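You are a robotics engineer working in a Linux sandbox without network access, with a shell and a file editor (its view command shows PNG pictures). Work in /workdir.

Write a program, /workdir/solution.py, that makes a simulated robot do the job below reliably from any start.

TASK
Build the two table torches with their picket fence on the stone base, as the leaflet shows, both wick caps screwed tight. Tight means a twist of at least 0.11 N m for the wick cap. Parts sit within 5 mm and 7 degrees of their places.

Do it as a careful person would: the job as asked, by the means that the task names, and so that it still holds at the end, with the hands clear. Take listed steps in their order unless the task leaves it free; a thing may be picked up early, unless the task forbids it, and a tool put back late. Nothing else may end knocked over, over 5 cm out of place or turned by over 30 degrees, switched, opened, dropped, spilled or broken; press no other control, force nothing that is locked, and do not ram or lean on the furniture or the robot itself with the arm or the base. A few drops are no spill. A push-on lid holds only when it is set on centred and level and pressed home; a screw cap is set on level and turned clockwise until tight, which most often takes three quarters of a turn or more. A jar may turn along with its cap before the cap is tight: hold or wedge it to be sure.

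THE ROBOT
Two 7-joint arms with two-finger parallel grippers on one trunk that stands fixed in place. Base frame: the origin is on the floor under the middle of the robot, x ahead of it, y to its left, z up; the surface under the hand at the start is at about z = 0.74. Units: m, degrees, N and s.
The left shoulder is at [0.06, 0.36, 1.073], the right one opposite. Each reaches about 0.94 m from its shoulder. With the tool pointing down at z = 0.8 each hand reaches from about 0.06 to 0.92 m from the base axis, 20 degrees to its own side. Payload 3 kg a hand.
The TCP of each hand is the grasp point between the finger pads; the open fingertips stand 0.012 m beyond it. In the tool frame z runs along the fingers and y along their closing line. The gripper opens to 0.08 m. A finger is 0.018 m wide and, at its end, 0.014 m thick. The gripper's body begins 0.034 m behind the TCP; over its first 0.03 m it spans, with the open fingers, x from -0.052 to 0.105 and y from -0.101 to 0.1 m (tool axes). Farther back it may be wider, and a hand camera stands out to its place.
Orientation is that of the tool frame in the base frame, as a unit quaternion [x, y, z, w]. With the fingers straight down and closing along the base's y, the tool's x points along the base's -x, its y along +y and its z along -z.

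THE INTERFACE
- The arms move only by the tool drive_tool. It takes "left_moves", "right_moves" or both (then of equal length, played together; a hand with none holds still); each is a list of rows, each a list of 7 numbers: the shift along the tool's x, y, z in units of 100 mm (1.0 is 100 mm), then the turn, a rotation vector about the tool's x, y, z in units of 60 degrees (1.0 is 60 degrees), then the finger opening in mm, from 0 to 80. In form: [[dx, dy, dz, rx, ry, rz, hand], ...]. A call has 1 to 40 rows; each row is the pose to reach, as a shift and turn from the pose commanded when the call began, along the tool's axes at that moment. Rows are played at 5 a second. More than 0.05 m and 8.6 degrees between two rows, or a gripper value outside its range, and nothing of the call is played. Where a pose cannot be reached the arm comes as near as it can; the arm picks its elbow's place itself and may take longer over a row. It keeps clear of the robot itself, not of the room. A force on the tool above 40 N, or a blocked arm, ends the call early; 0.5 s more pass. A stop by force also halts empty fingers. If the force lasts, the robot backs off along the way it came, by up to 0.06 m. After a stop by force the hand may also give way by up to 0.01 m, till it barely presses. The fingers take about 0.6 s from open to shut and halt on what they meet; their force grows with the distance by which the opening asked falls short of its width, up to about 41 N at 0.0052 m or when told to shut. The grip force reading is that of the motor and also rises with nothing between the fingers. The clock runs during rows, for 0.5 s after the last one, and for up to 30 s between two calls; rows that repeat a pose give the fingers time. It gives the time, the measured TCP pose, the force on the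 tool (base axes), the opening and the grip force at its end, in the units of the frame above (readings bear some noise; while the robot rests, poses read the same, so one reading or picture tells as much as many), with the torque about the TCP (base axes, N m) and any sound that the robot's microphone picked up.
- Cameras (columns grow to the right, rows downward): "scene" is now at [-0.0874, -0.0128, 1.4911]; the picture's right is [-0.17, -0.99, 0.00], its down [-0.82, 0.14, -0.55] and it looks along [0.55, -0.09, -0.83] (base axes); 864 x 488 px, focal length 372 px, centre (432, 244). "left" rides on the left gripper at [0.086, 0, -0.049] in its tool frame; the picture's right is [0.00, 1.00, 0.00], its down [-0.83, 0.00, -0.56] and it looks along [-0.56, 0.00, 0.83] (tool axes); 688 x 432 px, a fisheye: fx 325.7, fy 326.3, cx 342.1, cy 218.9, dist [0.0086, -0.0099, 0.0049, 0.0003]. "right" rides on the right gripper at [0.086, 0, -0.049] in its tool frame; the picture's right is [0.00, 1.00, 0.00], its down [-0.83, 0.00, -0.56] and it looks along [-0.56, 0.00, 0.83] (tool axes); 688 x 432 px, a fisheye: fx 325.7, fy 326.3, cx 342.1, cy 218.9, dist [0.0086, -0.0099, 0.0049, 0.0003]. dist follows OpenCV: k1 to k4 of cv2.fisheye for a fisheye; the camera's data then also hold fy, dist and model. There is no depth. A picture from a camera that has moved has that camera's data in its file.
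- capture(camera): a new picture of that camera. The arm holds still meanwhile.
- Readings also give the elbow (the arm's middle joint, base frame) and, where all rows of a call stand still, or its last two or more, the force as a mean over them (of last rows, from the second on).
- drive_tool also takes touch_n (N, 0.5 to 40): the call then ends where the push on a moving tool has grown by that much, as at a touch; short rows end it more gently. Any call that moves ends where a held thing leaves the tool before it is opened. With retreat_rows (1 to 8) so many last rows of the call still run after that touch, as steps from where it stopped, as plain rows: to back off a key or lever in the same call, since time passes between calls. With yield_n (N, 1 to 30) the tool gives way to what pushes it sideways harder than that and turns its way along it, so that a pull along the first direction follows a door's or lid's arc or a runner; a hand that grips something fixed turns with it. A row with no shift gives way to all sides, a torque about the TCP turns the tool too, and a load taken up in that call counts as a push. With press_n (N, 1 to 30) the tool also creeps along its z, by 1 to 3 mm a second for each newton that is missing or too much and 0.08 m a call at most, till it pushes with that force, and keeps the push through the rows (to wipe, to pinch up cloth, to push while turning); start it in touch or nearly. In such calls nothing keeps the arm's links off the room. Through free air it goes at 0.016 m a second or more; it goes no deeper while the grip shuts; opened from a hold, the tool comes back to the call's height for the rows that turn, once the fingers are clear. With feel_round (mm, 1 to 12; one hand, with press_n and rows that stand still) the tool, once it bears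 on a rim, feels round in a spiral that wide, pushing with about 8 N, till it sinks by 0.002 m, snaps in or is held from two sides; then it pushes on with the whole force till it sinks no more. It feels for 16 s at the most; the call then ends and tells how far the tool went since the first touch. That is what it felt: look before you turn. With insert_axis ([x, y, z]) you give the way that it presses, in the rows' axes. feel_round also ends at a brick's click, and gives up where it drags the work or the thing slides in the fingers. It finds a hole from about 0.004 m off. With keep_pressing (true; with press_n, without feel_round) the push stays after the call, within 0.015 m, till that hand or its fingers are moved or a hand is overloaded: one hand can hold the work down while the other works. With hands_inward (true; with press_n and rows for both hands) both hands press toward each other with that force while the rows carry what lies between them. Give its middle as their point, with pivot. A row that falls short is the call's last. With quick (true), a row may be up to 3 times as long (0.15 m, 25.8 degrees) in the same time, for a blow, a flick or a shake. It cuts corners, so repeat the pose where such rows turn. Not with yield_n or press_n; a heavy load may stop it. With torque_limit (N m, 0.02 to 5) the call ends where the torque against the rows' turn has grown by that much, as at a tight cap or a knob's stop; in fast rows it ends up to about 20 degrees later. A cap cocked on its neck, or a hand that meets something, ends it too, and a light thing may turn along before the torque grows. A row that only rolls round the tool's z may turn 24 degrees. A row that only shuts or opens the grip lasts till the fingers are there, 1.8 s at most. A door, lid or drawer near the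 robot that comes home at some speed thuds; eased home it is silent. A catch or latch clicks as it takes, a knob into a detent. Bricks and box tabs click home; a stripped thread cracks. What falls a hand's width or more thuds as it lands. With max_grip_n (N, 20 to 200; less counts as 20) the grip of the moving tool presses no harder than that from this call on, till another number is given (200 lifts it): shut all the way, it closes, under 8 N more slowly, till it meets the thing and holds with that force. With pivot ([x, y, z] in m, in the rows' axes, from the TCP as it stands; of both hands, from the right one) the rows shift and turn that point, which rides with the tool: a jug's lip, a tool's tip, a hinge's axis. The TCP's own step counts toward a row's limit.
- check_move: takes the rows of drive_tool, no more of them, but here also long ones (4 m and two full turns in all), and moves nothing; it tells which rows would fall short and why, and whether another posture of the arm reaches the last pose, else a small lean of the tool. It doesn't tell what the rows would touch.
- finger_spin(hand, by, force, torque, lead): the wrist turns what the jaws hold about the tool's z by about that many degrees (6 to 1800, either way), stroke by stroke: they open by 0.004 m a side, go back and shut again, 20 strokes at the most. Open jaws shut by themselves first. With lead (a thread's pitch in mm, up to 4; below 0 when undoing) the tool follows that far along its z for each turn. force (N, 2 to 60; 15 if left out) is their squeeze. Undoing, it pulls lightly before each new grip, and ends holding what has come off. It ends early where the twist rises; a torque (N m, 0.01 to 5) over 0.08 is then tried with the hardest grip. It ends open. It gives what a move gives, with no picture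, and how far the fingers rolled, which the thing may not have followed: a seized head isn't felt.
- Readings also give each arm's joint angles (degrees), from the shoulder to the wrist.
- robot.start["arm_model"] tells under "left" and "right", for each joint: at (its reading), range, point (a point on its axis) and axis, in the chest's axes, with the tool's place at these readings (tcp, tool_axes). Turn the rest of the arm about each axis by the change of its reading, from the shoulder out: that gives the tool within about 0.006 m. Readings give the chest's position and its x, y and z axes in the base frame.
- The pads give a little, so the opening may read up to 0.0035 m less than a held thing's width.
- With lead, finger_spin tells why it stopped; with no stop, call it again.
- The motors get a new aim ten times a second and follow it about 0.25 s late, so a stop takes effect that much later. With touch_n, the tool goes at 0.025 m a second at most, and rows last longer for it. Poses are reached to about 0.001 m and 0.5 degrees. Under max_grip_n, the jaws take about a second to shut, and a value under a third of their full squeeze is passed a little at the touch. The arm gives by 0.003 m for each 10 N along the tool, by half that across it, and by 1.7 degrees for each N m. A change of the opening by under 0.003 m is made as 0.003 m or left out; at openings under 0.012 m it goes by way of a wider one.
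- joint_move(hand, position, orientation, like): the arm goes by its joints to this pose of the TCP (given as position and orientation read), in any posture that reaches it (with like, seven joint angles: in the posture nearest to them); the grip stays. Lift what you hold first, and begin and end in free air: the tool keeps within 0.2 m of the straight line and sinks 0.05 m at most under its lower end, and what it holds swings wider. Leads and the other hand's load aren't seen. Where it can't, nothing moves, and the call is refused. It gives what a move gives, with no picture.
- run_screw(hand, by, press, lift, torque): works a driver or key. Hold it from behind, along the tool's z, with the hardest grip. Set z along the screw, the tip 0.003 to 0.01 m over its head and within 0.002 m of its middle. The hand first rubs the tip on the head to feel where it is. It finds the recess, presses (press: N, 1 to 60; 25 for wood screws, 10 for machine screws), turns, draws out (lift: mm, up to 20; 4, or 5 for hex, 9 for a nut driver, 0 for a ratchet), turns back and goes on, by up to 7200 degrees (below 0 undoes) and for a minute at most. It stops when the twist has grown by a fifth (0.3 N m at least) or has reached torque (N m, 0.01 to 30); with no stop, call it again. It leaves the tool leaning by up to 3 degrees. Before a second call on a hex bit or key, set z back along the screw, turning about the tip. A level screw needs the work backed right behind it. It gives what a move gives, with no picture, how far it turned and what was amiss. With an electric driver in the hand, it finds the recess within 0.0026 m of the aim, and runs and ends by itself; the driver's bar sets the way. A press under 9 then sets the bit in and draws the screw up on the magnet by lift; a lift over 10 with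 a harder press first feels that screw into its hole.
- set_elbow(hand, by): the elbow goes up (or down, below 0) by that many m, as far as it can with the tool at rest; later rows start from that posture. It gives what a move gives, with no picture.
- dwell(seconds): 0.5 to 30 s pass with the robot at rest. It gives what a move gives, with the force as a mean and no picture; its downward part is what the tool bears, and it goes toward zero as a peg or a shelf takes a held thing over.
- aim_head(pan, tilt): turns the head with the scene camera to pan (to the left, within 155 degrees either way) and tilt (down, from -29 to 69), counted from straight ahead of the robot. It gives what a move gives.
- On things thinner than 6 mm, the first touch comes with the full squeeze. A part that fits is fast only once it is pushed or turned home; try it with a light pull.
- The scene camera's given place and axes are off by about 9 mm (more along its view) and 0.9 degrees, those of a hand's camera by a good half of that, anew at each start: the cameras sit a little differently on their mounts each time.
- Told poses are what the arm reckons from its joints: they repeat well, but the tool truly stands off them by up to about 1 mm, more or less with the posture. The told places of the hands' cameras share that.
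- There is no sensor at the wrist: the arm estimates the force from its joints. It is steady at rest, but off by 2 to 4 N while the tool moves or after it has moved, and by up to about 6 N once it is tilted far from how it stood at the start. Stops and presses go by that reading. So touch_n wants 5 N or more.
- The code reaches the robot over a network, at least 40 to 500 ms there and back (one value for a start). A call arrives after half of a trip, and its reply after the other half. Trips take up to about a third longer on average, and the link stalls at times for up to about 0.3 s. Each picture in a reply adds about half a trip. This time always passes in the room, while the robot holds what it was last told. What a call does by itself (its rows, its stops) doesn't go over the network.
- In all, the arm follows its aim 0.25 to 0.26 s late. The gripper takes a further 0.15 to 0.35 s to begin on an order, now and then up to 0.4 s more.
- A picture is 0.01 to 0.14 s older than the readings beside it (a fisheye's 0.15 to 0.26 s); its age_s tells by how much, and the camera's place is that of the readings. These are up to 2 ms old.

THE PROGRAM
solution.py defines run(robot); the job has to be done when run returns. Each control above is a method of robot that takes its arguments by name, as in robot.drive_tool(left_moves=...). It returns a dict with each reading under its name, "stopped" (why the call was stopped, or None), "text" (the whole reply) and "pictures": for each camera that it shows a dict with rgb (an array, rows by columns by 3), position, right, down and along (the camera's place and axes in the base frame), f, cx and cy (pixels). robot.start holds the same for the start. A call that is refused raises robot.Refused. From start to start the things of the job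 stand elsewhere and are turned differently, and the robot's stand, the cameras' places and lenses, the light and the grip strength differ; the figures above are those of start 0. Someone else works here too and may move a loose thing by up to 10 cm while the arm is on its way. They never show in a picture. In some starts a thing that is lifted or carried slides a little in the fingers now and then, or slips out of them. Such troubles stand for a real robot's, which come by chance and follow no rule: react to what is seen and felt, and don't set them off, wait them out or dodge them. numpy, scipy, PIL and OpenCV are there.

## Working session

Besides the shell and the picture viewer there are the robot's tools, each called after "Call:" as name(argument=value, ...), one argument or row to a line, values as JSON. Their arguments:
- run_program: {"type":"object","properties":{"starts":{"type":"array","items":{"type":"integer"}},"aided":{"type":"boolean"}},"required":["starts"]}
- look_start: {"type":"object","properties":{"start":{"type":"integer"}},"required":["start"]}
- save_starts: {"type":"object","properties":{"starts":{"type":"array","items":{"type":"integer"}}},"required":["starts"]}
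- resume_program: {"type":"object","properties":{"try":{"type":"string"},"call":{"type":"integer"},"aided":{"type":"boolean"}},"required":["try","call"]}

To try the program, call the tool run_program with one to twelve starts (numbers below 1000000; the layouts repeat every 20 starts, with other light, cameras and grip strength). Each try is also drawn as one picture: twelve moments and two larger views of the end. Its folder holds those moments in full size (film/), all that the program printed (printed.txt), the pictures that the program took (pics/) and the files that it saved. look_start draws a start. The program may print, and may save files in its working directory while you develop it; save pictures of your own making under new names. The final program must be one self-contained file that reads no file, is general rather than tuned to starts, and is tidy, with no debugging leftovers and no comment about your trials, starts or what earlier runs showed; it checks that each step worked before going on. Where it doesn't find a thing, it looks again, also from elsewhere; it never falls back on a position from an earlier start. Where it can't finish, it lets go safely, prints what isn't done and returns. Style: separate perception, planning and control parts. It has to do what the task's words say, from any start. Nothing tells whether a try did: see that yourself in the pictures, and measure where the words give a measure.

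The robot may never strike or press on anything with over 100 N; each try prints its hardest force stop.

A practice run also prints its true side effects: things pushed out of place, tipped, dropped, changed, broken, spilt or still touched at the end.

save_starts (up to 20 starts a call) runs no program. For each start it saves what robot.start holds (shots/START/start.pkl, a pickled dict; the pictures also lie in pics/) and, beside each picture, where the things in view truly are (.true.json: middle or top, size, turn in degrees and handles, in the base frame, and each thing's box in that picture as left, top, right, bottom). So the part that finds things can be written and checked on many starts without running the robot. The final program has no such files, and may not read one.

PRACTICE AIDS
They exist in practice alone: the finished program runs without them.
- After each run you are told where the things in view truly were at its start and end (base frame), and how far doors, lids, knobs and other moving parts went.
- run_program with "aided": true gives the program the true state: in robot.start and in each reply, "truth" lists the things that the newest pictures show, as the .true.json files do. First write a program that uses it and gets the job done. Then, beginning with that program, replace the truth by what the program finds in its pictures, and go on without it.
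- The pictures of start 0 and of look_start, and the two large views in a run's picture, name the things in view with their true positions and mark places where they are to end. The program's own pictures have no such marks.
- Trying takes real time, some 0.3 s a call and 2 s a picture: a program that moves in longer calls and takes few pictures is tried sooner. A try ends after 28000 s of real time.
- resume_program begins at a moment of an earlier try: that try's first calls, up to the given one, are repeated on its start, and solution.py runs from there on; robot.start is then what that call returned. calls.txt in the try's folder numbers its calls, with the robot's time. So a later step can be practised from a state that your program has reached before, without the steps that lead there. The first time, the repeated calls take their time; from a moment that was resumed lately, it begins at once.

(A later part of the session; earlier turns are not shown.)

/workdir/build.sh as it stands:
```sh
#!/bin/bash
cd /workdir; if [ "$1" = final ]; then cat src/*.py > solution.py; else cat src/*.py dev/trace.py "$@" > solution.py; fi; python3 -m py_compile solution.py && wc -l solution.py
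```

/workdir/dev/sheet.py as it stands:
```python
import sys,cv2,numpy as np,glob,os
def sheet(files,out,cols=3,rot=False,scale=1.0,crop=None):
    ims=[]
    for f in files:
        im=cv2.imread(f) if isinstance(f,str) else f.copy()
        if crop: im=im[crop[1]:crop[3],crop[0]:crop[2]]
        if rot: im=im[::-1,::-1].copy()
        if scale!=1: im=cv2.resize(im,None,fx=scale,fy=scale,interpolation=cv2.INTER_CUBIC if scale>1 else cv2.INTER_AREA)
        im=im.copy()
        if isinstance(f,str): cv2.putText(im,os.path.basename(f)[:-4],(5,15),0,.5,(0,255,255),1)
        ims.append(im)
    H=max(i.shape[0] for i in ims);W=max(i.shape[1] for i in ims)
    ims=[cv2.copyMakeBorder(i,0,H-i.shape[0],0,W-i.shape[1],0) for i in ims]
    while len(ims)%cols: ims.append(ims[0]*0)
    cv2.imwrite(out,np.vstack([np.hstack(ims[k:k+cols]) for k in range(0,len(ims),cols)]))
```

```bash
cd /workdir && cat src/30_view.py src/35_fit.py src/40_search.py
```

```text
# ======================================================================== perception


# Bounds on log(R/G), log(G/B) and log(G), each counted from the table's own colour.
COLOURS = {
    "table": ((-0.15, 0.17), (-0.045, 0.11), (-1.6, 0.7)),
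    "sand": ((0.22, 0.38), (-0.02, 0.17), (-0.85, 1.0)),
    "white": ((0.07, 0.28), (-0.24, -0.02), (-0.65, 1.2)),
    "bamboo": ((0.27, 0.50), (0.18, 0.60), (-1.0, 0.6)),
    "wicker": ((0.25, 0.53), (-0.08, 0.42), (-3.5, -0.35)),
    "black": ((0.05, 0.30), (-0.28, -0.04), (-2.5, -0.7)),
    "copper": ((0.36, 0.85), (0.05, 0.70), (-1.3, 0.7)),
    "orange": ((0.90, 2.00), (-0.05, 0.70), (-1.8, 0.4)),
}
BIT = {name: 1 << i for i, name in enumerate(COLOURS)}
FINGER_ROW = 305
HAND_CAMERA = (0.086, 0, -0.049)


class View:
    """One picture, with the place and lens of its camera. A hand's camera is placed by the tool's frame."""

    def __init__(self, picture, tool=None, hiders=()):
        self.rgb = np.ascontiguousarray(picture["rgb"], np.uint8)
        self.told = np.eye(4)
        self.told[:3, :3] = np.array([picture["right"], picture["down"], picture["along"]]).T
        self.told[:3, 3] = picture["position"] if tool is None else apply(tool, HAND_CAMERA)
        self.focal = np.array([picture["f"], picture.get("fy", picture["f"])])
        self.centre = np.array([picture["cx"], picture["cy"]])
        self.fisheye = picture.get("dist")
        self.tool, self.hiders = tool, list(hiders)
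        self.correct(np.zeros(6))

    @cached_property
    def smooth(self):
        return cv2.GaussianBlur(self.rgb.astype(np.float32), (0, 0), 0.6)

    @cached_property
    def colours(self):
        """For each pixel, the bits of the colours that it may have."""
        red, green, blue = cv2.split(np.log(cv2.GaussianBlur(self.rgb.astype(np.float32), (0, 0), 1) + 6))
        tones = cv2.merge([red - green, green - blue, green])
        table = (tones[..., 0] < -0.12) & (tones[..., 1] > 0.06)
        if table.any():
            tones -= np.median(tones[table], axis=0)
        bits = sum(cv2.inRange(tones, *np.transpose(bounds)) & BIT[name] for name, bounds in COLOURS.items())
        bits[self.rgb[..., 0] > 248] = BIT["sand"] | BIT["white"] | BIT["copper"] | BIT["bamboo"]
        return bits

    def colours_at(self, points):
        """The colour bits at the points, and which of the points are in clear view."""
        pixels = self.project(points)
        shown = self.shows(pixels)
        columns, rows = np.moveaxis(np.rint(pixels * shown[..., None]).astype(int), -1, 0)
        bits = self.colours[rows, columns] * shown
        if self.tool is not None:
            bits[rows >= FINGER_ROW] &= BIT["table"]
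            shown &= (rows < FINGER_ROW) | (bits > 0)
        return bits, shown

    def correct(self, mount):
        """Takes the camera to sit on its mount by this shift and turn (rad) otherwise than told."""
        self.mount, self.frame = mount, self.told @ nudge(mount)
        self.eye = self.frame[:3, 3]

    def project(self, points):
        """Pixels of points in the base frame; far outside the picture for points behind it."""
        seen = (points - self.eye.astype(points.dtype)) @ self.frame[:3, :3].astype(points.dtype)
        across, depth = seen[..., :2], seen[..., 2]
        if self.fisheye is None:
            scale = 1 / np.maximum(depth, 1e-4)
        else:
            radius = np.hypot(across[..., 0], across[..., 1]) + 1e-9
            angle = np.arctan2(radius, depth)
            scale = angle * np.polyval([*self.fisheye[::-1], 1], np.minimum(angle**2, 2)) / radius
        return (across * scale[..., None] * self.focal + self.centre).astype(points.dtype)

    def shows(self, pixels, border=2):
        size = np.array(self.rgb.shape[1::-1])
        inside = ((pixels >= border) & (pixels < size - 1 - border)).all(axis=-1)
        if self.fisheye is not None:
            inside &= length((pixels - self.centre) / self.focal) < 1.05
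        return inside

    def edge_strength(self, pixels, normals, reach):
        """How sharply the colour changes at each half pixel along the normals."""
        steps = np.arange(-2 * reach - 2, 2 * reach + 3) / 2
        spots = pixels[:, None] + steps[:, None] * normals[:, None]
        along = normals[:, None, ::-1] * [1, -1]
        colour = sum(sample(self.smooth, spots + k * along) for k in (-1, 0, 1)) / 3
        change = length(colour[:, 4:] - colour[:, :-4])
        level = length(colour[:, 4:] + colour[:, :-4]) / 2
        return change / np.sqrt(level + 30) * self.shows(spots[:, 2:-2])


def sample(image, pixels):
    return cv2.remap(image, pixels.astype(np.float32), None, cv2.INTER_LINEAR)


@dataclass
class Fit:
    frame: np.ndarray
    support: float


def edge_rows(shape, frame, view, hiders, axes):
    """The shape's outline in a view: pixels, normals, and how far they move along the normals
    as the thing is nudged in the frame of the axes (6 columns) or the camera in its own (6 more)."""
    points, directions = shape.outline(apply(np.linalg.inv(frame), view.eye))
    world = apply(frame, points)
    pixels = view.project(world)
    tangents = view.project(apply(frame, points + 1e-4 * directions)) - pixels
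    broadside = length(tangents) * length(world - view.eye) / (1e-4 * view.focal[0])
    keep = view.shows(pixels) & (np.diff(np.floor(np.cumsum(broadside)), prepend=0) > 0)
    for other, place in [*hiders, *(hider for hider in view.hiders if hider[0] is not shape)]:
        back = np.linalg.inv(place)
        keep &= ~other.hides(apply(back, view.eye), apply(back, world), skin=-0.001)
    world, pixels, tangents = world[keep], pixels[keep], tangents[keep]
    normals = tangents[:, ::-1] * [1, -1] / length(tangents)[:, None]
    slope = np.stack([((view.project(world + 1e-5 * axis) - pixels) * normals).sum(axis=1) / 1e-5
                      for axis in np.eye(3)], axis=1)
    columns = [np.c_[slope @ f[:3, :3], np.cross(world - f[:3, 3], slope) @ f[:3, :3]]
               for f in (axes, view.frame)]
    return pixels, normals, np.c_[columns[0], -columns[1]]


def worth(rows):
    """Weights that sum to 1, and favour the outline's points that tell what few others tell."""
    leverage = (rows * np.linalg.solve(rows.T @ rows + np.eye(rows.shape[1]), rows.T).T).sum(axis=1)
    return leverage / leverage.sum()


def vote(strength, slopes, slack):
    """Of many trial nudges, the one that lays the outline on the most edges."""
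    reach = strength.shape[1] // 2
    score = cv2.GaussianBlur(np.minimum(strength, 2.5), (0, 1), 2.0)
    rows, weights = np.arange(len(score)), worth(slopes * slack)
    random = np.random.default_rng(0)
    best = np.zeros(len(slack))
    for spread in (1.0, 0.4, 0.15):
        trials = best + random.normal(size=(500, len(slack))) * slack * spread
        trials[0] = best
        moves = np.clip(np.rint(2 * trials @ slopes.T).astype(int), -reach, reach) + reach
        unlikely = 0.01 * ((trials / np.maximum(slack, 1e-9)) ** 2).sum(axis=1)
        best = trials[(score[rows, moves] @ weights - unlikely).argmax()]
    return best


def nearest_edges(strength, spread):
    """For each row the offset in pixels of the strong edge near its middle, and its strength."""
    offsets = (np.arange(strength.shape[1]) - strength.shape[1] // 2) / 2
    left, middle, right = strength[:, :-2], strength[:, 1:-1], strength[:, 2:]
    peaks = np.where((middle >= left) & (middle > right), middle, 0)
    rows = np.arange(len(peaks))
    i = (peaks * np.exp(-0.5 * (offsets[1:-1] / spread) ** 2)).argmax(axis=1)
    left, middle, right = left[rows, i], middle[rows, i], right[rows, i]
    between = (right - left) / np.maximum(2 * (2 * middle - left - right), 1e-6)
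    return offsets[1:-1][i] + np.clip(between, -0.5, 0.5) / 2, peaks[rows, i]


def fit_outline(shape, frame, views, slack, hiders=(), in_hand=False, mount_slack=(0,) * 6):
    """Moves the shape from a guessed frame until its outline lies on the edges in the views.

    slack tells how far off the guess may be: shifts along and turns about level axes at its foot.
    With in_hand the frame and the slack count from the tool. With mount_slack the views' camera
    is fitted too, and left corrected.
    """
    def moved(by):
        return axes @ nudge(by) @ np.linalg.inv(axes) @ frame

    axes = np.eye(4) if in_hand else placed(frame[:3, 3], yaw_of(frame))
    slack = np.r_[slack, mount_slack] * np.tile([1, 1, 1, *[np.pi / 180] * 3], 2)
    change, support, mount = np.zeros(12), 0.0, views[0].mount
    for spread in (None, 2.5, 1.5, 1.0, 1.0):
        now = moved(change[:6])
        rows = []
        for view in views:
            if any(mount_slack):
                view.correct(mount + change[6:])
            base = view.tool if in_hand else np.eye(4)
            rows.append(edge_rows(shape, base @ now, view, hiders, base @ axes @ nudge(change[:6])))
        slopes = np.concatenate([row[2] for row in rows])
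        if len(slopes) < 20:
            return Fit(frame, 0.0)
        reach = 6 if spread else int(np.clip(3 * length(slopes * slack).max(), 6, 60))
        strength = np.concatenate([view.edge_strength(*row[:2], reach)
                                   for view, row in zip(views, rows) if len(row[0])])
        if spread is None:
            change = vote(strength, slopes, slack)
            continue
        offsets, peaks = nearest_edges(strength, 1.5 * spread)
        step, scaled = np.zeros(12), slopes * slack
        for _ in range(5):
            misses = offsets - slopes @ step
            weights = np.minimum(peaks, 1.5) / (1 + (1.5 * misses / spread) ** 2) ** 2 / 6
            pull = scaled.T @ (weights * offsets) - change / np.maximum(slack, 1e-9)
            step = slack * np.linalg.solve(scaled.T * weights @ scaled + np.eye(12), pull)
        change = change + step
        support = worth(scaled) @ ((np.abs(misses) < 0.9 + 0.0003 * length(slopes[:, :3])) & (peaks > 0.5))
    return Fit(moved(change[:6]), support)


def locate(shape, frame, views, slacks, hiders=(), in_hand=False):
    """The fit within the first slack, or within a further one if that is distinctly better."""
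    best = None
    for slack in slacks:
        fit = fit_outline(shape, frame, views, slack, hiders, in_hand)
        if best is None or fit.support > best.support + 0.08:
            best = fit
        if best.support > 0.9:
            break
    return best


CELL = 0.005
LEVEL = 0.01
LOW_LEVELS = 4
PARASOL_RIM = TABLE + 0.28


class Volume:
    """What colours the views show for each cell of a box of space over the table."""

    def __init__(self, views, middle, reach, height):
        xs, ys = (np.arange(c - r, c + r, CELL, dtype=np.float32) for c, r in zip(middle, reach))
        self.ground = np.stack(np.meshgrid(xs, ys, indexing="ij"), axis=-1)
        self.heights = np.arange(LEVEL / 2, height, LEVEL)
        self.bits = np.zeros((len(views), len(self.heights), len(xs), len(ys)), np.uint8)
        self.seen = np.zeros(self.bits.shape[1:], np.uint8)
        for k, height in enumerate(self.heights):
            points = np.dstack([self.ground, np.full(self.seen[k].shape, TABLE + height, np.float32)])
            for i, view in enumerate(views):
                self.bits[i, k], shown = view.colours_at(points)
                self.seen[k] += shown

    def count(self, colour):
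        return (self.bits & BIT[colour] > 0).sum(axis=0, dtype=np.uint8)

    def share(self, colour):
        return self.count(colour) / np.maximum(self.seen, 1).astype(np.float32)

    def table(self):
        """Which cells lie over the table."""
        green = cv2.morphologyEx(np.uint8(self.share("table")[0] > 0.5), cv2.MORPH_OPEN, np.ones((5, 5), np.uint8))
        mask = np.zeros_like(green)
        if green.any():
            cv2.fillConvexPoly(mask, cv2.convexHull(cv2.findNonZero(green)), 1)
        return mask > 0

    def matches(self, shape, yaws, foot=0.0, count=4):
        """The frames at which the shape is most filled with its colour and has the table around it."""
        contrast = self.share(shape.colour) - self.share("table")
        radius = length(shape.corners[:, :2]).max()
        half = int(radius / CELL) + 4
        steps = np.arange(-half, half + 1) * CELL
        levels = np.flatnonzero(self.heights < foot + shape.height + 0.015)
        z, x, y = np.meshgrid(self.heights[levels] - foot, steps, steps, indexing="ij")
        distance = shape.distance(np.c_[x.ravel(), y.ravel(), z.ravel()]).reshape(x.shape)
        inside = np.clip(0.5 - distance / CELL, 0, 1)
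        around = (distance > 0.005) & (distance < 0.016)
        weights = inside / inside.sum() - 0.8 * around / around.sum()
        scores = np.zeros((len(yaws), *self.ground.shape[:2]), np.float32)
        for score, yaw in zip(scores, yaws):
            turn = cv2.getRotationMatrix2D((half, half), float(yaw), 1)
            for k in levels:
                score += cv2.filter2D(contrast[k], -1, cv2.warpAffine(weights[k], turn, weights[k].shape))
        scores[:, ~binary_erosion(self.table(), iterations=3)] = -1
        found = []
        for _ in range(count):
            i, *cell = np.unravel_index(scores.argmax(), scores.shape)
            place = self.ground[tuple(cell)]
            found.append((float(scores.max()), placed([*place, TABLE + foot], yaws[i])))
            alike = np.abs(wrapped(np.asarray(yaws) - yaws[i])) < 45
            scores[alike[:, None, None] & (length(self.ground - place) < 0.035)] = -1
        return found

    def clutter(self):
        """Points on whatever stands on the table: where no view sees through to the table's top.

        Thin columns are left out: they are gaps between things into which no view reached.
        """
        solid = np.logical_and.accumulate(self.count("table") == 0, axis=0)
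        solid &= np.logical_or.accumulate(binary_erosion(self.table(), iterations=3)) & (self.seen[0] >= 2)
        solid = solid[:, ::2, ::2]
        solid[LOW_LEVELS:] = binary_opening(solid[LOW_LEVELS:], np.ones((1, 5, 5)))
        k, i, j = np.nonzero(solid & ~binary_erosion(solid, border_value=1))
        return np.c_[self.ground[2 * i, 2 * j], TABLE + self.heights[k]]


def parasol_points(views):
    """Points on the rim of the parasol that reaches over the table, and on its canopy."""
    xs, ys = np.meshgrid(np.arange(0.3, 1.4, CELL), np.arange(-0.7, 0.9, CELL))
    plane = np.dstack([xs, ys, np.full(xs.shape, PARASOL_RIM)])
    orange = sum(view.colours_at(plane)[0] & BIT["orange"] > 0 for view in views)
    inner = cv2.morphologyEx(np.uint8(orange > 0), cv2.MORPH_OPEN, np.ones((9, 9), np.uint8)) > 0
    if not inner.any():
        return np.zeros((0, 3))
    corners = plane[inner][ConvexHull(plane[inner][:, :2]).vertices]
    rim, directions = trace(corners, 0.012)
    return np.concatenate([rim + rise * (np.cross(UP, directions) + UP) for rise in (0, 0.02, 0.04, 0.06)])
```

```bash
cd /workdir && cat src/50_world.py; cat dev/trace.py; cat dev/x_hook.py dev/x_real.py
```

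```text
# The share of a thing's outline that lies on edges in the pictures.
FAINT_SUPPORT, LEAST_SUPPORT, FAIR_SUPPORT, SURE_SUPPORT = 0.38, 0.55, 0.62, 0.72
STONE_YAWS = np.arange(-40, 41, 10)
# How far a thing is likely to be, and how far it may be, from where it is thought to be:
# shifts along and turns about x, y and z.
KNOWN_STONE = ((0.003, 0.003, 0, 0, 0, 1),)
SPOTTED_STONE = ((0.006, 0.006, 0, 0, 0, 4),)
STANDING = ((0.004, 0.004, 0, 0, 0, 3), (0.012, 0.012, 0, 0, 0, 8))
LAID_OUT = ((0.004, 0.004, 0.0007, 0, 0, 3), (0.012, 0.012, 0.0007, 0, 0, 8))
ASKEW = ((0.007, 0.007, 0.0007, 0, 0, 10), (0.006, 0.006, 0.006, 8, 8, 5))
BUILT = ((0.0015, 0.0015, 0.0005, 1, 1, 0.5), (0.006, 0.006, 0.001, 3, 3, 1))
PLACED = ((0.0015, 0.0015, 0.002, 1.5, 1.5, 0.5), (0.007, 0.007, 0.001, 2, 2, 1), (0.003, 0.003, 0.005, 8, 8, 2))
HELD = ((0.0015, 0.0012, 0.0006, 1, 2, 0.5), (0.003, 0.0012, 0.006, 1, 6, 0.5))
MOUNT_GUESSES = list(product((-0.007, 0, 0.007), (-0.007, 0, 0.007), (-0.01, 0, 0.01)))
MOUNT_SHIFT, MOUNT_TURN = (0.003, 0.003, 0.004, 0, 0, 0), (0.0003, 0.0003, 0.0003, 0.4, 0.4, 0.4)


def spread_out(things, crowd):
    """The things in their order, but only so many at one place."""
    kept = []
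    for thing in things:
        if sum(length((thing.middle - other.middle)[:2]) < 0.05 for other in kept) < crowd:
            kept.append(thing)
    return kept


class World:
    """Where things are, as far as the pictures have shown."""

    def __init__(self):
        self.stone, self.middle = None, None
        self.built, self.loose = {}, []
        self.room, self.sides, self.table = None, None, None

    def others(self, *left_out):
        return [thing for thing in (self.stone, *self.built.values(), *self.loose) if thing not in left_out]

    def seat(self, kind, y):
        return self.stone.frame @ placed((0, y, kind.seat))

    def bearers(self, kind, y):
        """The parts on which a part of this kind goes."""
        return [thing for (other, at), thing in self.built.items()
                if other is GOES_ON.get(kind) and (at == y or not kind.round)]

    def mouth(self, kind, y):
        """The frame at which a part begins to go onto its seat."""
        tops = np.array([apply(thing.frame, thing.shape.height * UP) for thing in self.bearers(kind, y)])
        if len(tops) == 0:
            return self.stone.frame @ placed((0, y, kind.entry))
        across = (tops[0] - tops[-1]) * np.sign(tops[0, 1] - tops[-1, 1])
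        return placed([*tops.mean(axis=0)[:2], TABLE + kind.entry], np.degrees(np.arctan2(-across[0], across[1])))

    def sits(self, thing, y):
        """Whether a part is upright and all the way down on its seat."""
        kind = thing.kind
        beside = length(thing.place[:2] - self.mouth(kind, y)[:2, 3])
        above = thing.place[2] - TABLE - kind.seat
        return beside < 0.012 and above < min(0.004, kind.entry - kind.seat) and lean_of(thing.frame) < 7

    def due(self, thing):
        """The vacant seat for a loose part that is nearest to it, as y along the stone."""
        vacant = [y for y in PARTS[thing.kind].values() if (thing.kind, y) not in self.built]
        return min(vacant, key=lambda y: length(self.seat(thing.kind, y)[:3, 3] - thing.place))

    def rate(self, thing, views, slacks):
        """Corrects a thing's frame if the views show it near there; tells how much of its outline they show."""
        hiders = [(other.shape, other.frame) for other in self.others(thing)
                  if length(other.place[:2] - thing.place[:2]) < 0.25]
        if thing.kind is CANE and not thing.fallen:
            hiders.append((SOCKET_SHAPE, thing.frame))
        turns = thing.fallen or not thing.kind.round
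        fit = locate(thing.shape, thing.frame, views, np.multiply(slacks, [1] * 5 + [turns]), hiders)
        if fit.support >= LEAST_SUPPORT:
            self.shift(thing, fit.frame)
        return fit.support

    def measure(self, thing, views, slacks):
        """Corrects a thing's frame by the views; tells whether they show it there."""
        return self.rate(thing, views, slacks) >= LEAST_SUPPORT

    def shift(self, thing, frame):
        if thing is self.stone:
            for part in self.built.values():
                part.frame = frame @ np.linalg.inv(thing.frame) @ part.frame
        thing.frame = frame

    def spot_stone(self, views):
        """Takes the stone to be at the likeliest place; tells whether anything there is like it."""
        middle, reach = ((0.62, 0), (0.35, 0.35)) if self.middle is None else (self.middle, (0.26, 0.35))
        score, frame = Volume(views, middle, reach, 0.06).matches(STONE.shape, STONE_YAWS, count=1)[0]
        if score < 0.5:
            return False
        self.stone = self.stone or Thing(STONE, frame)
        self.shift(self.stone, frame)
        return True

    def find_stone(self, views):
        return (self.measure(self.stone, views, KNOWN_STONE)
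                or self.spot_stone(views) and self.measure(self.stone, views, SPOTTED_STONE))

    def calibrate(self, views):
        """How a hand's camera sits on its mount: the fingers show its shift, and the stone its turn."""
        def fit_fingers(shown, mount):
            for view in shown:
                view.correct(mount)
            return fit_outline(shown[0].hiders[0][0], np.eye(4), shown, (0,) * 6, in_hand=True, mount_slack=MOUNT_SHIFT)

        trials = [(fit_fingers(views[1:3], np.r_[shift, 0, 0, 0]).support, views[1].mount) for shift in MOUNT_GUESSES]
        mount = max(trials, key=lambda trial: trial[0])[1]
        for _ in range(3):
            near = fit_fingers(views, mount)
            far = fit_outline(STONE.shape, self.stone.frame, views, (0.005, 0.005, 0.001, 0.05, 0.05, 2),
                              mount_slack=MOUNT_TURN)
            self.shift(self.stone, placed([*far.frame[:2, 3], TABLE], yaw_of(far.frame)))
            mount = views[0].mount
        if min(near.support, far.support) < LEAST_SUPPORT:
            raise Trouble("the stone and the fingers are not seen clearly")
        return mount

    def missing(self, kind):
        return len(PARTS[kind]) - sum(thing.kind is kind for thing in self.others())

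    def is_new(self, thing):
        """Whether a part of its kind is missing, and no known thing is in its place."""
        return self.missing(thing.kind) and all(
            other.shape.distance(apply(np.linalg.inv(other.frame), [thing.middle]))[0] > 0.006 for other in self.others())

    def on_stone(self, thing):
        return self.apart(thing.middle[None], [self.stone])[0] < 0.01

    def guesses(self, volume, kind, leans, feet, count):
        """The likeliest places for a part that rests at one of these leans and heights."""
        found = []
        for lean, foot in product(leans, feet):
            rest = Thing(kind, tipped(lean)).set_on((0, 0)).frame
            rest[2, 3] -= TABLE
            yaws = [0] if kind.round and not lean else np.arange(-180, 180, 7.5)
            found += [(score, Thing(kind, frame @ rest))
                      for score, frame in volume.matches(kind.shape.moved(rest), yaws, foot, count=8)]
        things = [thing for _, thing in sorted(found, key=lambda match: -match[0]) if self.is_new(thing)]
        return spread_out(things, crowd=5)[:count]

    def tumbles(self, thing):
        """Such a part at this one's place, in all the ways that it may lie."""
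        for lean, turn in product(thing.kind.lies, range(0, 360, 30)):
            frame = Thing(thing.kind, tipped(lean)).set_on(thing.middle, turn).frame
            yield Thing(thing.kind, placed(STONE_TOP * self.on_stone(thing) * UP) @ frame)

    def adopt(self, supports, least):
        """Takes the best of the rated guesses for the missing parts."""
        for thing in sorted(supports, key=supports.get, reverse=True):
            if supports[thing] >= least and self.is_new(thing):
                thing.frame[2, 3] -= min(thing.lowest, 0)
                self.loose.append(thing)

    def find_parts(self, views):
        """Looks for the missing parts: first as they are laid out, then as they may have come down."""
        volume, supports = Volume(views, self.middle + (0.04, 0), (0.3, 0.62), 0.2), {}
        for kind in filter(self.missing, PARTS):
            for thing in filter(self.is_new, self.guesses(volume, kind, [0], [kind.stands], 8)):
                self.adopt({thing: self.rate(thing, views, LAID_OUT)}, SURE_SUPPORT)
        for kind in filter(self.missing, PARTS):
            for thing in self.guesses(volume, kind, [0, *kind.lies], [0, STONE_TOP], 24):
                supports[thing] = self.rate(thing, views, ASKEW)
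        self.adopt(supports, SURE_SUPPORT)
        hints = [thing for thing in supports if supports[thing] >= FAINT_SUPPORT and self.is_new(thing)]
        for thing in spread_out(sorted(hints, key=supports.get, reverse=True), crowd=1)[:3]:
            supports |= {other: self.rate(other, views, ASKEW) for other in self.tumbles(thing)}
        self.adopt(supports, FAIR_SUPPORT)

    def find_seated(self, views, kind, y):
        """Looks whether a missing part has come down on this seat."""
        for height in np.arange(0, kind.entry - kind.seat + 0.005, 0.008):
            thing = Thing(kind, placed(height * UP) @ self.seat(kind, y))
            if self.missing(kind) and self.rate(thing, views, PLACED) >= FAIR_SUPPORT:
                self.loose.append(thing)
                return

    def map_room(self, views, scenes):
        """Notes the table and everything over it that is not part of the job."""
        volume = Volume(views, self.middle + (0.04, 0), (0.3, 0.68), 0.28)
        clutter = volume.clutter()
        points = np.r_[clutter[self.apart(clutter, self.others()) > 0.012], parasol_points(scenes)]
        self.room = np.c_[points, np.full(len(points), 0.003)]
        self.table = volume.ground[binary_erosion(volume.table(), iterations=16)]
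        across = volume.ground[volume.table()][:, 1]
        self.sides = (across.min(), across.max())

    @staticmethod
    def apart(points, things):
        """How far the points are from the things, as seen from above."""
        return KDTree(np.concatenate([thing.balls()[:, :2] for thing in things])).query(points[:, :2])[0]




# ---- development trace
import time as _time, traceback as _tb, json as _json
np.set_printoptions(precision=1, suppress=True, linewidth=200)
_LOG = open('log.txt', 'w'); _S = dict(clock=0, truth=[], n=0)
def log(*a): _print('[%d %.0f]' % (_S['n'], _S['clock']), *a, file=_LOG, flush=True)
_print = print
def print(*a): log('PRINT', *a); _print(*a)
class _Spy:
    def __init__(s, r): s.r = r; s.start = r.start; s.Refused = r.Refused
    def __getattr__(s, name):
        def f(**k):
            _S['n'] += 1
            try: r = getattr(s.r, name)(**k)
            except s.r.Refused as e: log('REFUSED', name, e); raise
            _S['clock'] = r.get('clock', _S['clock'])
            if r.get('truth'): _S['truth'] = r['truth']['things'] if isinstance(r['truth'], dict) else r['truth']
            if name == 'capture': log('  capture', k['camera'])
            return r
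        return f
_call = Arm.call
def _c(s, control, **k):
    out = _call(s, control, **k); r = s.reading; h = s.hand; st = s.stance
    extra = [l.split('; the comm')[0] for l in r['text'].split('\n') if not l.startswith(('left_', 'right_', 'left j', 'right j', 'chest', 'head', 'clock', 'pictures', 'hardest', 'stops so', 'truth'))]
    log('  %s %s%s p=%s yaw %.1f pit %.1f w=%.1f F=%s j=%s' % (h[0], control[:5], ' T' * ('touch_n' in k), st.place * 1000, st.yaw, st.pitch, s.width * 1000, r[h + '_wrist_force'] + ([r[q + '_wrist_torque'][2] for q in SIDES] if abs(st.place[2] - SCREW_Z) < .003 else []), s.joints.round().astype(int).tolist()), *extra)
    return out
Arm.call = _c
def _err(shape, frame):
    name = [k.name for k in (STONE, *PARTS) if k.shape is shape]; name = (name + ['fingers'])[0]
    c = apply(frame, (-0.002 * (name == 'fence'), 0, shape.height / 2))
    T = [t for t in _S['truth'] if t['name'].split()[-1] == name]
    if not T: return ''
    t = min(T, key=lambda t: length(np.array(t['centre']) - c))
    return 'ERR %s tilt %s' % ((c - t['centre']) * 1000, t.get('tilt'))
_fit = fit_outline
def fit_outline(shape, frame, views, slack, hiders=(), in_hand=False, **k):
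    f = _fit(shape, frame, views, slack, hiders, in_hand, **k)
    name = ([q.name for q in (STONE, *PARTS) if q.shape is shape] + ['fingers'])[0]; f.mount = views[0].mount if k else np.zeros(6)
    W = views[-1].tool @ f.frame if in_hand else f.frame
    d = f.frame @ np.linalg.inv(frame) if in_hand else np.linalg.inv(frame) @ f.frame
    log('    fit', name, 'HELD' * in_hand, 'n%d sup %.2f at' % (len(views), f.support), W[:3, 3] * 1000, 'lean %.1f yaw %.1f' % (lean_of(W), yaw_of(W)), 'by', d[:3, 3] * 1000, Rotation.from_matrix(d[:3, :3]).as_rotvec(degrees=True), _err(shape, W), *([f.mount[:3] * 1000, np.degrees(f.mount[3:]).round(2).tolist()] if k else []))
    _FITS.append(dict(n=_S['n'], name=name, frame=W.tolist(), held=bool(in_hand), views=len(views), support=float(f.support), mount=f.mount.tolist()))
    return f
_FITS = []
def _wrap(cls, name, tell):
    g = getattr(cls, name)
    def f(s, *a, **k):
        t = _time.process_time(); out = g(s, *a, **k); log('#', name, tell(s, out, *a), 'cpu %.1f' % (_time.process_time() - t)); return out
    setattr(cls, name, f)
def _tell(p, w): g = p and p.grasp; return p and '%s %s at %s l%.0f y%d p%d sk%d o%.0f -> %s l%.0f y%d p%d z%.3f cost %.2f via %d%d%d' % (g.hand[0], g.thing.kind.name, ((g.thing.middle - w.stone.place)[:2] * 100).round(), lean_of(g.thing.frame), g.stance.yaw, g.stance.pitch, g.skew, g.opening * 1000, ((p.goal.middle - w.stone.place)[:2] * 100).round(), lean_of(p.goal.frame), p.release.yaw, p.release.pitch, p.release.place[2], p.cost, len(g.approach.stances) > 1, len(p.carry) > 1, len(p.retreat) > 1)
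_wrap(Planner, 'ready', lambda s, p, th, *a: (th.kind.name, _tell(p, s.world)))
_wrap(Job, 'way_to_seat', lambda s, p, *a: _tell(p, s.world))
_wrap(Planner, 'lowest_carry', lambda s, p, *a: '%.3f' % p[0].place[2])
_wrap(Planner, 'screwing', lambda s, p, *a: p and (p.holder, p.ready.yaw))
_wrap(World, 'find_parts', lambda s, o, *a: ['%s%s %.0f,%.0f' % (t.kind.name, ' lean %.0f hd %.0f z %.0f' % (lean_of(t.frame), t.heading, t.lowest * 1000) if t.fallen or t.lowest > .01 else '', *((t.middle - s.stone.place)[:2] * 100)) for t in s.loose])
_wrap(World, 'map_room', lambda s, o, *a: (len(s.room), (np.array(s.sides) - s.middle[1]) * 1000, np.save('room%d.npy' % _S['n'], s.room.astype(np.float32))))
_wrap(Job, 'insert', lambda s, o, *a: (s.load.thing.kind.name, 'foot-seat %.1f' % (1000 * (s.load.foot - s.load.thing.kind.seat))))
_run = run
def run(robot):
    try: _run(_Spy(robot))
    except Exception: log(_tb.format_exc()); raise
    finally: _json.dump(_FITS, open('fits.json', 'w')); log('END cpu %.0f' % _time.process_time())
# opens the fingers at a chosen row while a part is carried
_D = dict(rows=None)
_drive = Arm.drive; _init = Job.__init__
def _in(s, r): _init(s, r); _D['job'] = s
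Job.__init__ = _in
def _dr(s, frames, **o):
    if _D['rows'] is None or not _D['job'].load or 'max_grip_n' in o: return _drive(s, frames, **o)
    if _D['rows'] >= len(frames): _D['rows'] -= len(frames); return _drive(s, frames, **o)
    k = _D['rows']; _D['rows'] = None
    if k > 30: _drive(s, frames[:k - 10], **o); frames = frames[k - 10:]; k = 10
    frames = (list(frames) + [frames[-1]] * 3)[:k + 3]; frames[:1] = glide(s.frame, frames[0]); rows = [s.row(f) for f in frames]
    s.opening = s.width + .012
    for r in rows[-4:]: r[6] = min(80, 1000 * s.opening)
    s.call('drive_tool', **{s.hand + '_moves': rows}); log('DROP at', s.frame[:3, 3] * 1000)
    return 'the held thing left the tool'
Arm.drive = _dr
# the real job with drops at random rows
_P = dict(cane=.2, fence=.2, basket=.25, canister=.3, cap=1.0); _done = set(); _pick = Job.pick; _lg = Job.let_go
def _pk(s, plan):
    if 'rng' not in _D: _D['rng'] = np.random.default_rng(int(s.world.stone.place[0] * 1e8))
    th, rng = plan.grasp.thing, _D['rng']; _D['rows'] = None
    if s.seat and s.seat[0] is th.kind and plan.goal.lowest > .005 and s.seat not in _done:
        _done.add(s.seat)
        if rng.random() < _P[th.kind.name]:
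            n = int((th.kind.entry + .04) / .015 + length(th.place - plan.goal.place) / .03) + 8
            _D['rows'] = int(rng.integers(3, n)); log('# will drop', th.kind.name, _D['rows'], n)
    return _pick(s, plan)
Job.pick = _pk
def _l(s): _D['rows'] = None; return _lg(s)
Job.let_go = _l
```

```bash
cd /workdir && cat dev/fake.py; ls; ls tries | tail -30
```

```text
# fake.py pdrop layouts... : the whole job on a kinematic stand-in with perfect sight (smoke test)
import sys; P=float(sys.argv[1]); sys.argv[1]=str(int(P*100))
from t_reach import *
import lib
class Fake:
    class Refused(Exception): pass
    def __init__(s,i):
        s.start=start(i); s.w,_=synth(i); r=real_room(i); s.room=s.w.room if r is None else r; s.things=[s.w.stone]+s.w.loose
        s.K={h:Kinematics(s.start,h) for h in SIDES}; s.q={h:np.array(s.start[h+'_joint angles'],float) for h in SIDES}; s.width=dict(left=.08,right=.08); s.held={}; s.n=0; s.spins=0; s.fuse=None; s.worst=1
    def tool(s,h): return s.K[h].forward(s.q[h])[0]
    def read(s,stopped=None,text=''):
        s.n+=1; r=dict(stopped=stopped,text=text)
        for h in SIDES: F=s.tool(h); r.update({h+'_position':F[:3,3],h+'_orientation':Rotation.from_matrix(F[:3,:3]).as_quat().tolist(),h+'_joint angles':s.q[h].tolist(),h+'_width':s.width[h]})
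        return r
    def capture(s,camera): return dict(pictures={camera:s.start['pictures'][camera]})
    def aim_head(s,**k): pass
    def set_elbow(s,**k): print('   set_elbow'); return s.read()
    def joint_move(s,hand,position,orientation,like): s.q[hand]=np.array(like); return s.read()
    def finger_spin(s,hand,**k): s.spins+=1; s.width[hand]=.04; return s.read(text='twist at the wrist rose'*(s.spins%3==0))
    def settle(s,th):
        if th.lowest>.002 and not any(length(th.place-s.w.seat(th.kind,y)[:3,3])<.006 for y in PARTS[th.kind].values()) and not (th.kind is CANE and th.lowest<.008):
            if not 60<lean_of(th.frame)<170: th.frame=th.upright().frame
    def drop(s,h):
        th,_=s.held.pop(h); k=th.kind; lean=0 if not k.lies or rng.random()<.4 else rng.choice(k.lies); c=s.w.stone.place; O=[o for o in s.things if o is not th]
        for n in range(999):
            t=Thing(k,tipped(lean)).set_on(th.middle[:2]+rng.normal(size=2)*(.03+n*.0005),rng.uniform(-180,180) if k.round else yaw_of(th.frame)); t.frame[2,3]+=STONE_TOP*s.w.on_stone(t); B=t.balls()
            if (not s.w.on_stone(t) or np.abs((t.middle-c)[:2]/[.05,.115]).max()<1) and min(o.shape.distance(apply(np.linalg.inv(o.frame),B[:,:3]+[0,0,.001])).min() for o in O)>0 and cdist(B[:,:2],s.room[s.room[:,2]<.8,:2]).min()>.003 and t.middle[0]>c[0]-.18: break
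        th.frame=t.frame; print('   DROP',k.name,'l%d'%lean,(th.middle-c)*100)
    def drive_tool(s,left_moves=None,right_moves=None,touch_n=None,max_grip_n=None):
        h='left' if left_moves else 'right'; rows=np.array(left_moves or right_moves); F0=last=s.tool(h); assert len(rows)<=40 and (rows[:,6]>=0).all() and (rows[:,6]<=80).all()
        for r in rows:
            F=F0@nudge(np.r_[r[:3]/10,r[3:6]*np.pi/3]); d=np.linalg.inv(last)@F; last=F
            assert length(d[:3,3])<.05 and Rotation.from_matrix(d[:3,:3]).magnitude()<np.radians(8.6)
            q=s.K[h].follow(s.q[h],[F])
            if q is None: print('   IK FAIL',h,(F[:3,3]-s.w.stone.place)*100,s.q[h]); continue
            s.q[h]=q[0]; T=s.tool(h); o=r[6]/1000
            if s.job.planner and s.job.world.room is not None:
                ob=Obstacles(np.concatenate([np.c_[s.room[:,:3],s.room[:,3]]]+[t.balls() for t in s.things if t is not s.held.get(h,[0])[0] and length(t.middle-T[:3,3])<.35]),s.w.sides)
                g=min(ob.from_hand(T,hand_boxes()),ob.from_arm(s.K[h].body(q[0])[1]))
                if g<=0.0005 and s.worst>0.0005: print('   HIT',h,'%.0f'%(g*1000),(T[:3,3]-s.w.stone.place)*100,'pitch %.0f'%Stance.of(T,0).pitch,[f.name for f in __import__('traceback').extract_stack()[-7:-2]])
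                s.worst=g
            if h in s.held:
                th,g=s.held[h]; th.frame=T@g
                if o>s.width[h]: del s.held[h]; s.settle(th)
            if h not in s.held:
                near=[t for t in s.things[1:] if length(t.grips()-T[:3,3]).min()<.012 and o<t.kind.width]
                s.width[h]=near[0].kind.width if near else o
                if near and s.job.screwing and near[0].kind is CAP and T[2,3]>GAUGE_Z-.003: s.width[h]=o
                elif near and not s.job.screwing: s.held[h]=near[0],near[0].gripped(T); s.fuse=rng.integers(8,35) if rng.random()<P else None
            elif s.fuse is not None:
                s.fuse-=1
                if s.fuse<0: s.fuse=None; s.drop(h); s.width[h]=o; return s.read('the held thing left the tool')
        return s.read()
def rate(w,th,views,slacks):
    t=min((t for t in R.things if t.kind is th.kind),key=lambda t:length(t.middle-th.middle))
    if length(t.middle-th.middle)>.02 or t in [h[0] for h in R.held.values()]: return 0
    w.shift(th,t.frame.copy()); return .9
def spot(w,v): w.stone=w.stone or Thing(STONE,R.w.stone.frame.copy()); return True
def parts(w,v): w.loose=[Thing(t.kind,t.frame.copy()) for t in R.things[1:] if all(b.kind is not t.kind or length(b.middle-t.middle)>.02 for b in w.built.values())]
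def room(w,*a): w.room,w.table,w.sides=R.room,R.w.table,R.w.sides
def held(l,v): l.grip=R.held[l.arm.hand][1]; return True
World.rate,World.spot_stone,World.find_parts,World.map_room,World.calibrate,Load.measure=rate,spot,parts,room,lambda *a:np.zeros(6),held
_t=Job.tighten
def tighten(j,y):
    j.screwing=True
    try: _t(j,y)
    finally: j.screwing=False
Job.tighten=tighten; Job.screwing=False
for i in map(int,sys.argv[2:]):
    R=Fake(i); R.job=Job(R); t0=time.time(); print('layout',i); left=R.job.work(); print('  ->',left[:1] or 'DONE',R.n,'calls %.0fs'%(time.time()-t0),flush=True)
__pycache__
build.sh
dev
pics
runs
shots
solution.py
src
start0
viewls: cannot access 'tries': No such file or directory
```

```bash
cd /workdir && ./build.sh && cd dev && cat t_reach.py | head -40; (timeout 500 python3 fake.py .3 10 2>&1 | uniq | cut -c1-170 | head -50)
```

```text
1919 solution.py
# t_reach.py seed layouts : share of dropped parts for which no grasp can be approached
from t_plan import *
import lib, collections
rng=np.random.default_rng(int(sys.argv[1])); np.set_printoptions(precision=0)
def real_room(i):
    for r in sorted(glob.glob('/workdir/runs/02[0-9]*'),reverse=True):
        R=sorted(glob.glob(r+'/room*.npy'),key=lambda p:int(p.split('room')[1][:-4]))
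        if int(r.split('start')[1])%20==i and R: return np.load(R[0]).astype(float)
def dropped(w,k):
    c=w.stone.place; two=[t for t in w.loose if t.kind is k]; rng.shuffle(two); old=two[0]; order=list(PARTS); j=order.index(k); second=rng.random()<.5
    y=-HOLE_Y if second else HOLE_Y
    built=[w.stone]+[Thing(q,w.seat(q,a)) for q in order[:j] for a in PARTS[q].values()]+[Thing(k,w.seat(k,HOLE_Y))]*second
    loose=[t for t in w.loose if order.index(t.kind)>j]+[two[1]]*(not second)
    u=np.clip(rng.uniform(-.6,1.2),0,1); lean=0 if rng.random()<.5 else rng.choice(k.lies)
    for n in range(300):
        at=old.place[:2]+u*(w.seat(k,y)[:2,3]-old.place[:2])+rng.normal(size=2)*((.045 if lean else .02)+n*.0005)
        th=Thing(k,tipped(lean)).set_on(at,rng.uniform(-180,180))
        if w.on_stone(th):
            if np.abs((th.middle-c)[:2]/[.05,.115]).max()>1: continue
            th.frame[2,3]+=STONE_TOP+.001
        B=th.balls()
        if min(o.shape.distance(apply(np.linalg.inv(o.frame),B[:,:3])).min() for o in built+loose)>.0 and cdist(B[:,:2],w.room[w.room[:,2]<.8,:2]).min()>.003 and th.middle[0]>c[0]-.18: break
    return th,built,loose,y
def ok(pl,th,others):
    ob={h:pl.obstacles(h,others) for h in SIDES}
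    return any(pl.approach(g,ob[g.hand]).cost<np.inf for g in pl.grasps(th,others))
if __name__=='__main__':
  N=collections.Counter()
  for i in map(int,sys.argv[2:]):
    w,pl=synth(i); c=w.stone.place; true=w.room; room=real_room(i)
    if room is None: continue
    for k in (CANE,BASKET,BASKET,CANISTER,CANISTER,CAP,CAP)*2:
        w.room=room; th,built,loose,y=dropped(w,k); N['all']+=1
        if ok(pl,th,built): continue
        N['none']+=1; P=lib.PITCHES; lib.PITCHES=MORE_PITCHES; a=ok(pl,th,built); w.room=true; b=ok(pl,th,built); lib.PITCHES=P; N['pitch']+=a; N['true']+=b
        print(i,c[0].round(2),k.name,'l%.0f h%.0f z%.0f'%(lean_of(th.frame),th.heading,th.lowest*1000),(th.middle-c)[:2]*100,'pitch'*a,'true'*b,flush=True)
  print(N)
layout 10
   DROP cane l0 [-1.  6. 11.]
Trying to fit the left cane: the held thing left the tool.
   DROP cane l0 [-3. 22.  7.]
Trying to fit the right cane: the held thing left the tool.
   DROP basket l0 [9. 8. 4.]
Trying to fit the left basket: the held thing left the tool.
  -> DONE 269 calls 35s
```

```bash
cd /workdir && ./build.sh && cp solution.py dev/sol_plain.py && cat dev/lib.py | head -20; (cd dev; timeout 560 python3 fake.py .3 0 1 3 10 2>&1 | uniq | cut -c1-170 | tail -40)
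```

```text
1919 solution.py
import glob,json,os,sys,time,pickle
for _f in sorted(glob.glob('/workdir/src/*.py')): exec(compile(open(_f).read(),_f,'exec'))
np.set_printoptions(precision=4, suppress=True, linewidth=200)
from sheet import sheet
def pic(p):
    c=json.load(open(p[:-4]+'.json')); c['rgb']=cv2.imread(p)[:,:,::-1].copy(); return c
CAM=np.eye(4); CAM[:3,:3]=np.array([[0,1,0],[-.8276,0,-.5613],[-.5613,0,.8276]]).T; CAM[:3,3]=[.086,0,-.049]
def vload(p):
    v=View(pic(p)); v.name=p
    if 'scene' not in p: v.tool=v.told@np.linalg.inv(CAM)
    return v
def draw(view,items,scale=1,crop=None,hiders=()):
    im=cv2.resize(view.rgb[:,:,::-1],None,fx=scale,fy=scale,interpolation=cv2.INTER_CUBIC); allp=[]
    for k,(shape,frame) in enumerate(items):
        px,_,_=edge_rows(shape,frame,view,hiders,frame); px=(px+.5)*scale-.5; allp.append(px)
        for x,y in px: cv2.circle(im,(int(x*16),int(y*16)),14 if scale>1 else 8,[(255,0,255),(255,255,0),(0,0,255)][k%3],-1,cv2.LINE_AA,4)
    if crop:
        P=np.concatenate(allp)
        if len(P)==0: P=np.zeros((1,2))
        c=((P.min(0)+P.max(0))/2).astype(int); im=cv2.getRectSubPix(im,crop,(float(c[0]),float(c[1])))
layout 0
   DROP cane l0 [-1.  8. 11.]
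Trying to fit the left cane: the held thing left the tool.
   DROP cane l0 [ 0. 10. 11.]
Trying to fit the right cane: the held thing left the tool.
  -> DONE 246 calls 29s
layout 1
   DROP cane l0 [-2.  5. 11.]
Trying to fit the left cane: the held thing left the tool.
   DROP fence l0 [-17.   0.   4.]
Trying to fit the picket fence: the held thing left the tool.
   IK FAIL right [-14. -21.  14.] [-31. -71.  87. 166.  83.  72. 104.]
  -> DONE 243 calls 31s
layout 3
  -> DONE 206 calls 26s
layout 10
   DROP cane l0 [ 2. 11. 11.]
Trying to fit the left cane: the held thing left the tool.
   DROP canister l90 [11. -6.  2.]
Trying to fit the left canister: the held thing left the tool.
Trying to fit the right canister: there is no clear way for the canister.
  -> ['fit the right canister'] 231 calls 45s
```

```bash
cd /workdir && ./build.sh dev/x_hook.py dev/x_real.py && cd dev && (nohup nice -n 19 python3 -u fake.py .25 $(seq 0 19) $(seq 0 19) > fake_a.txt 2>&1 &)
```

```text
1949 solution.py
```

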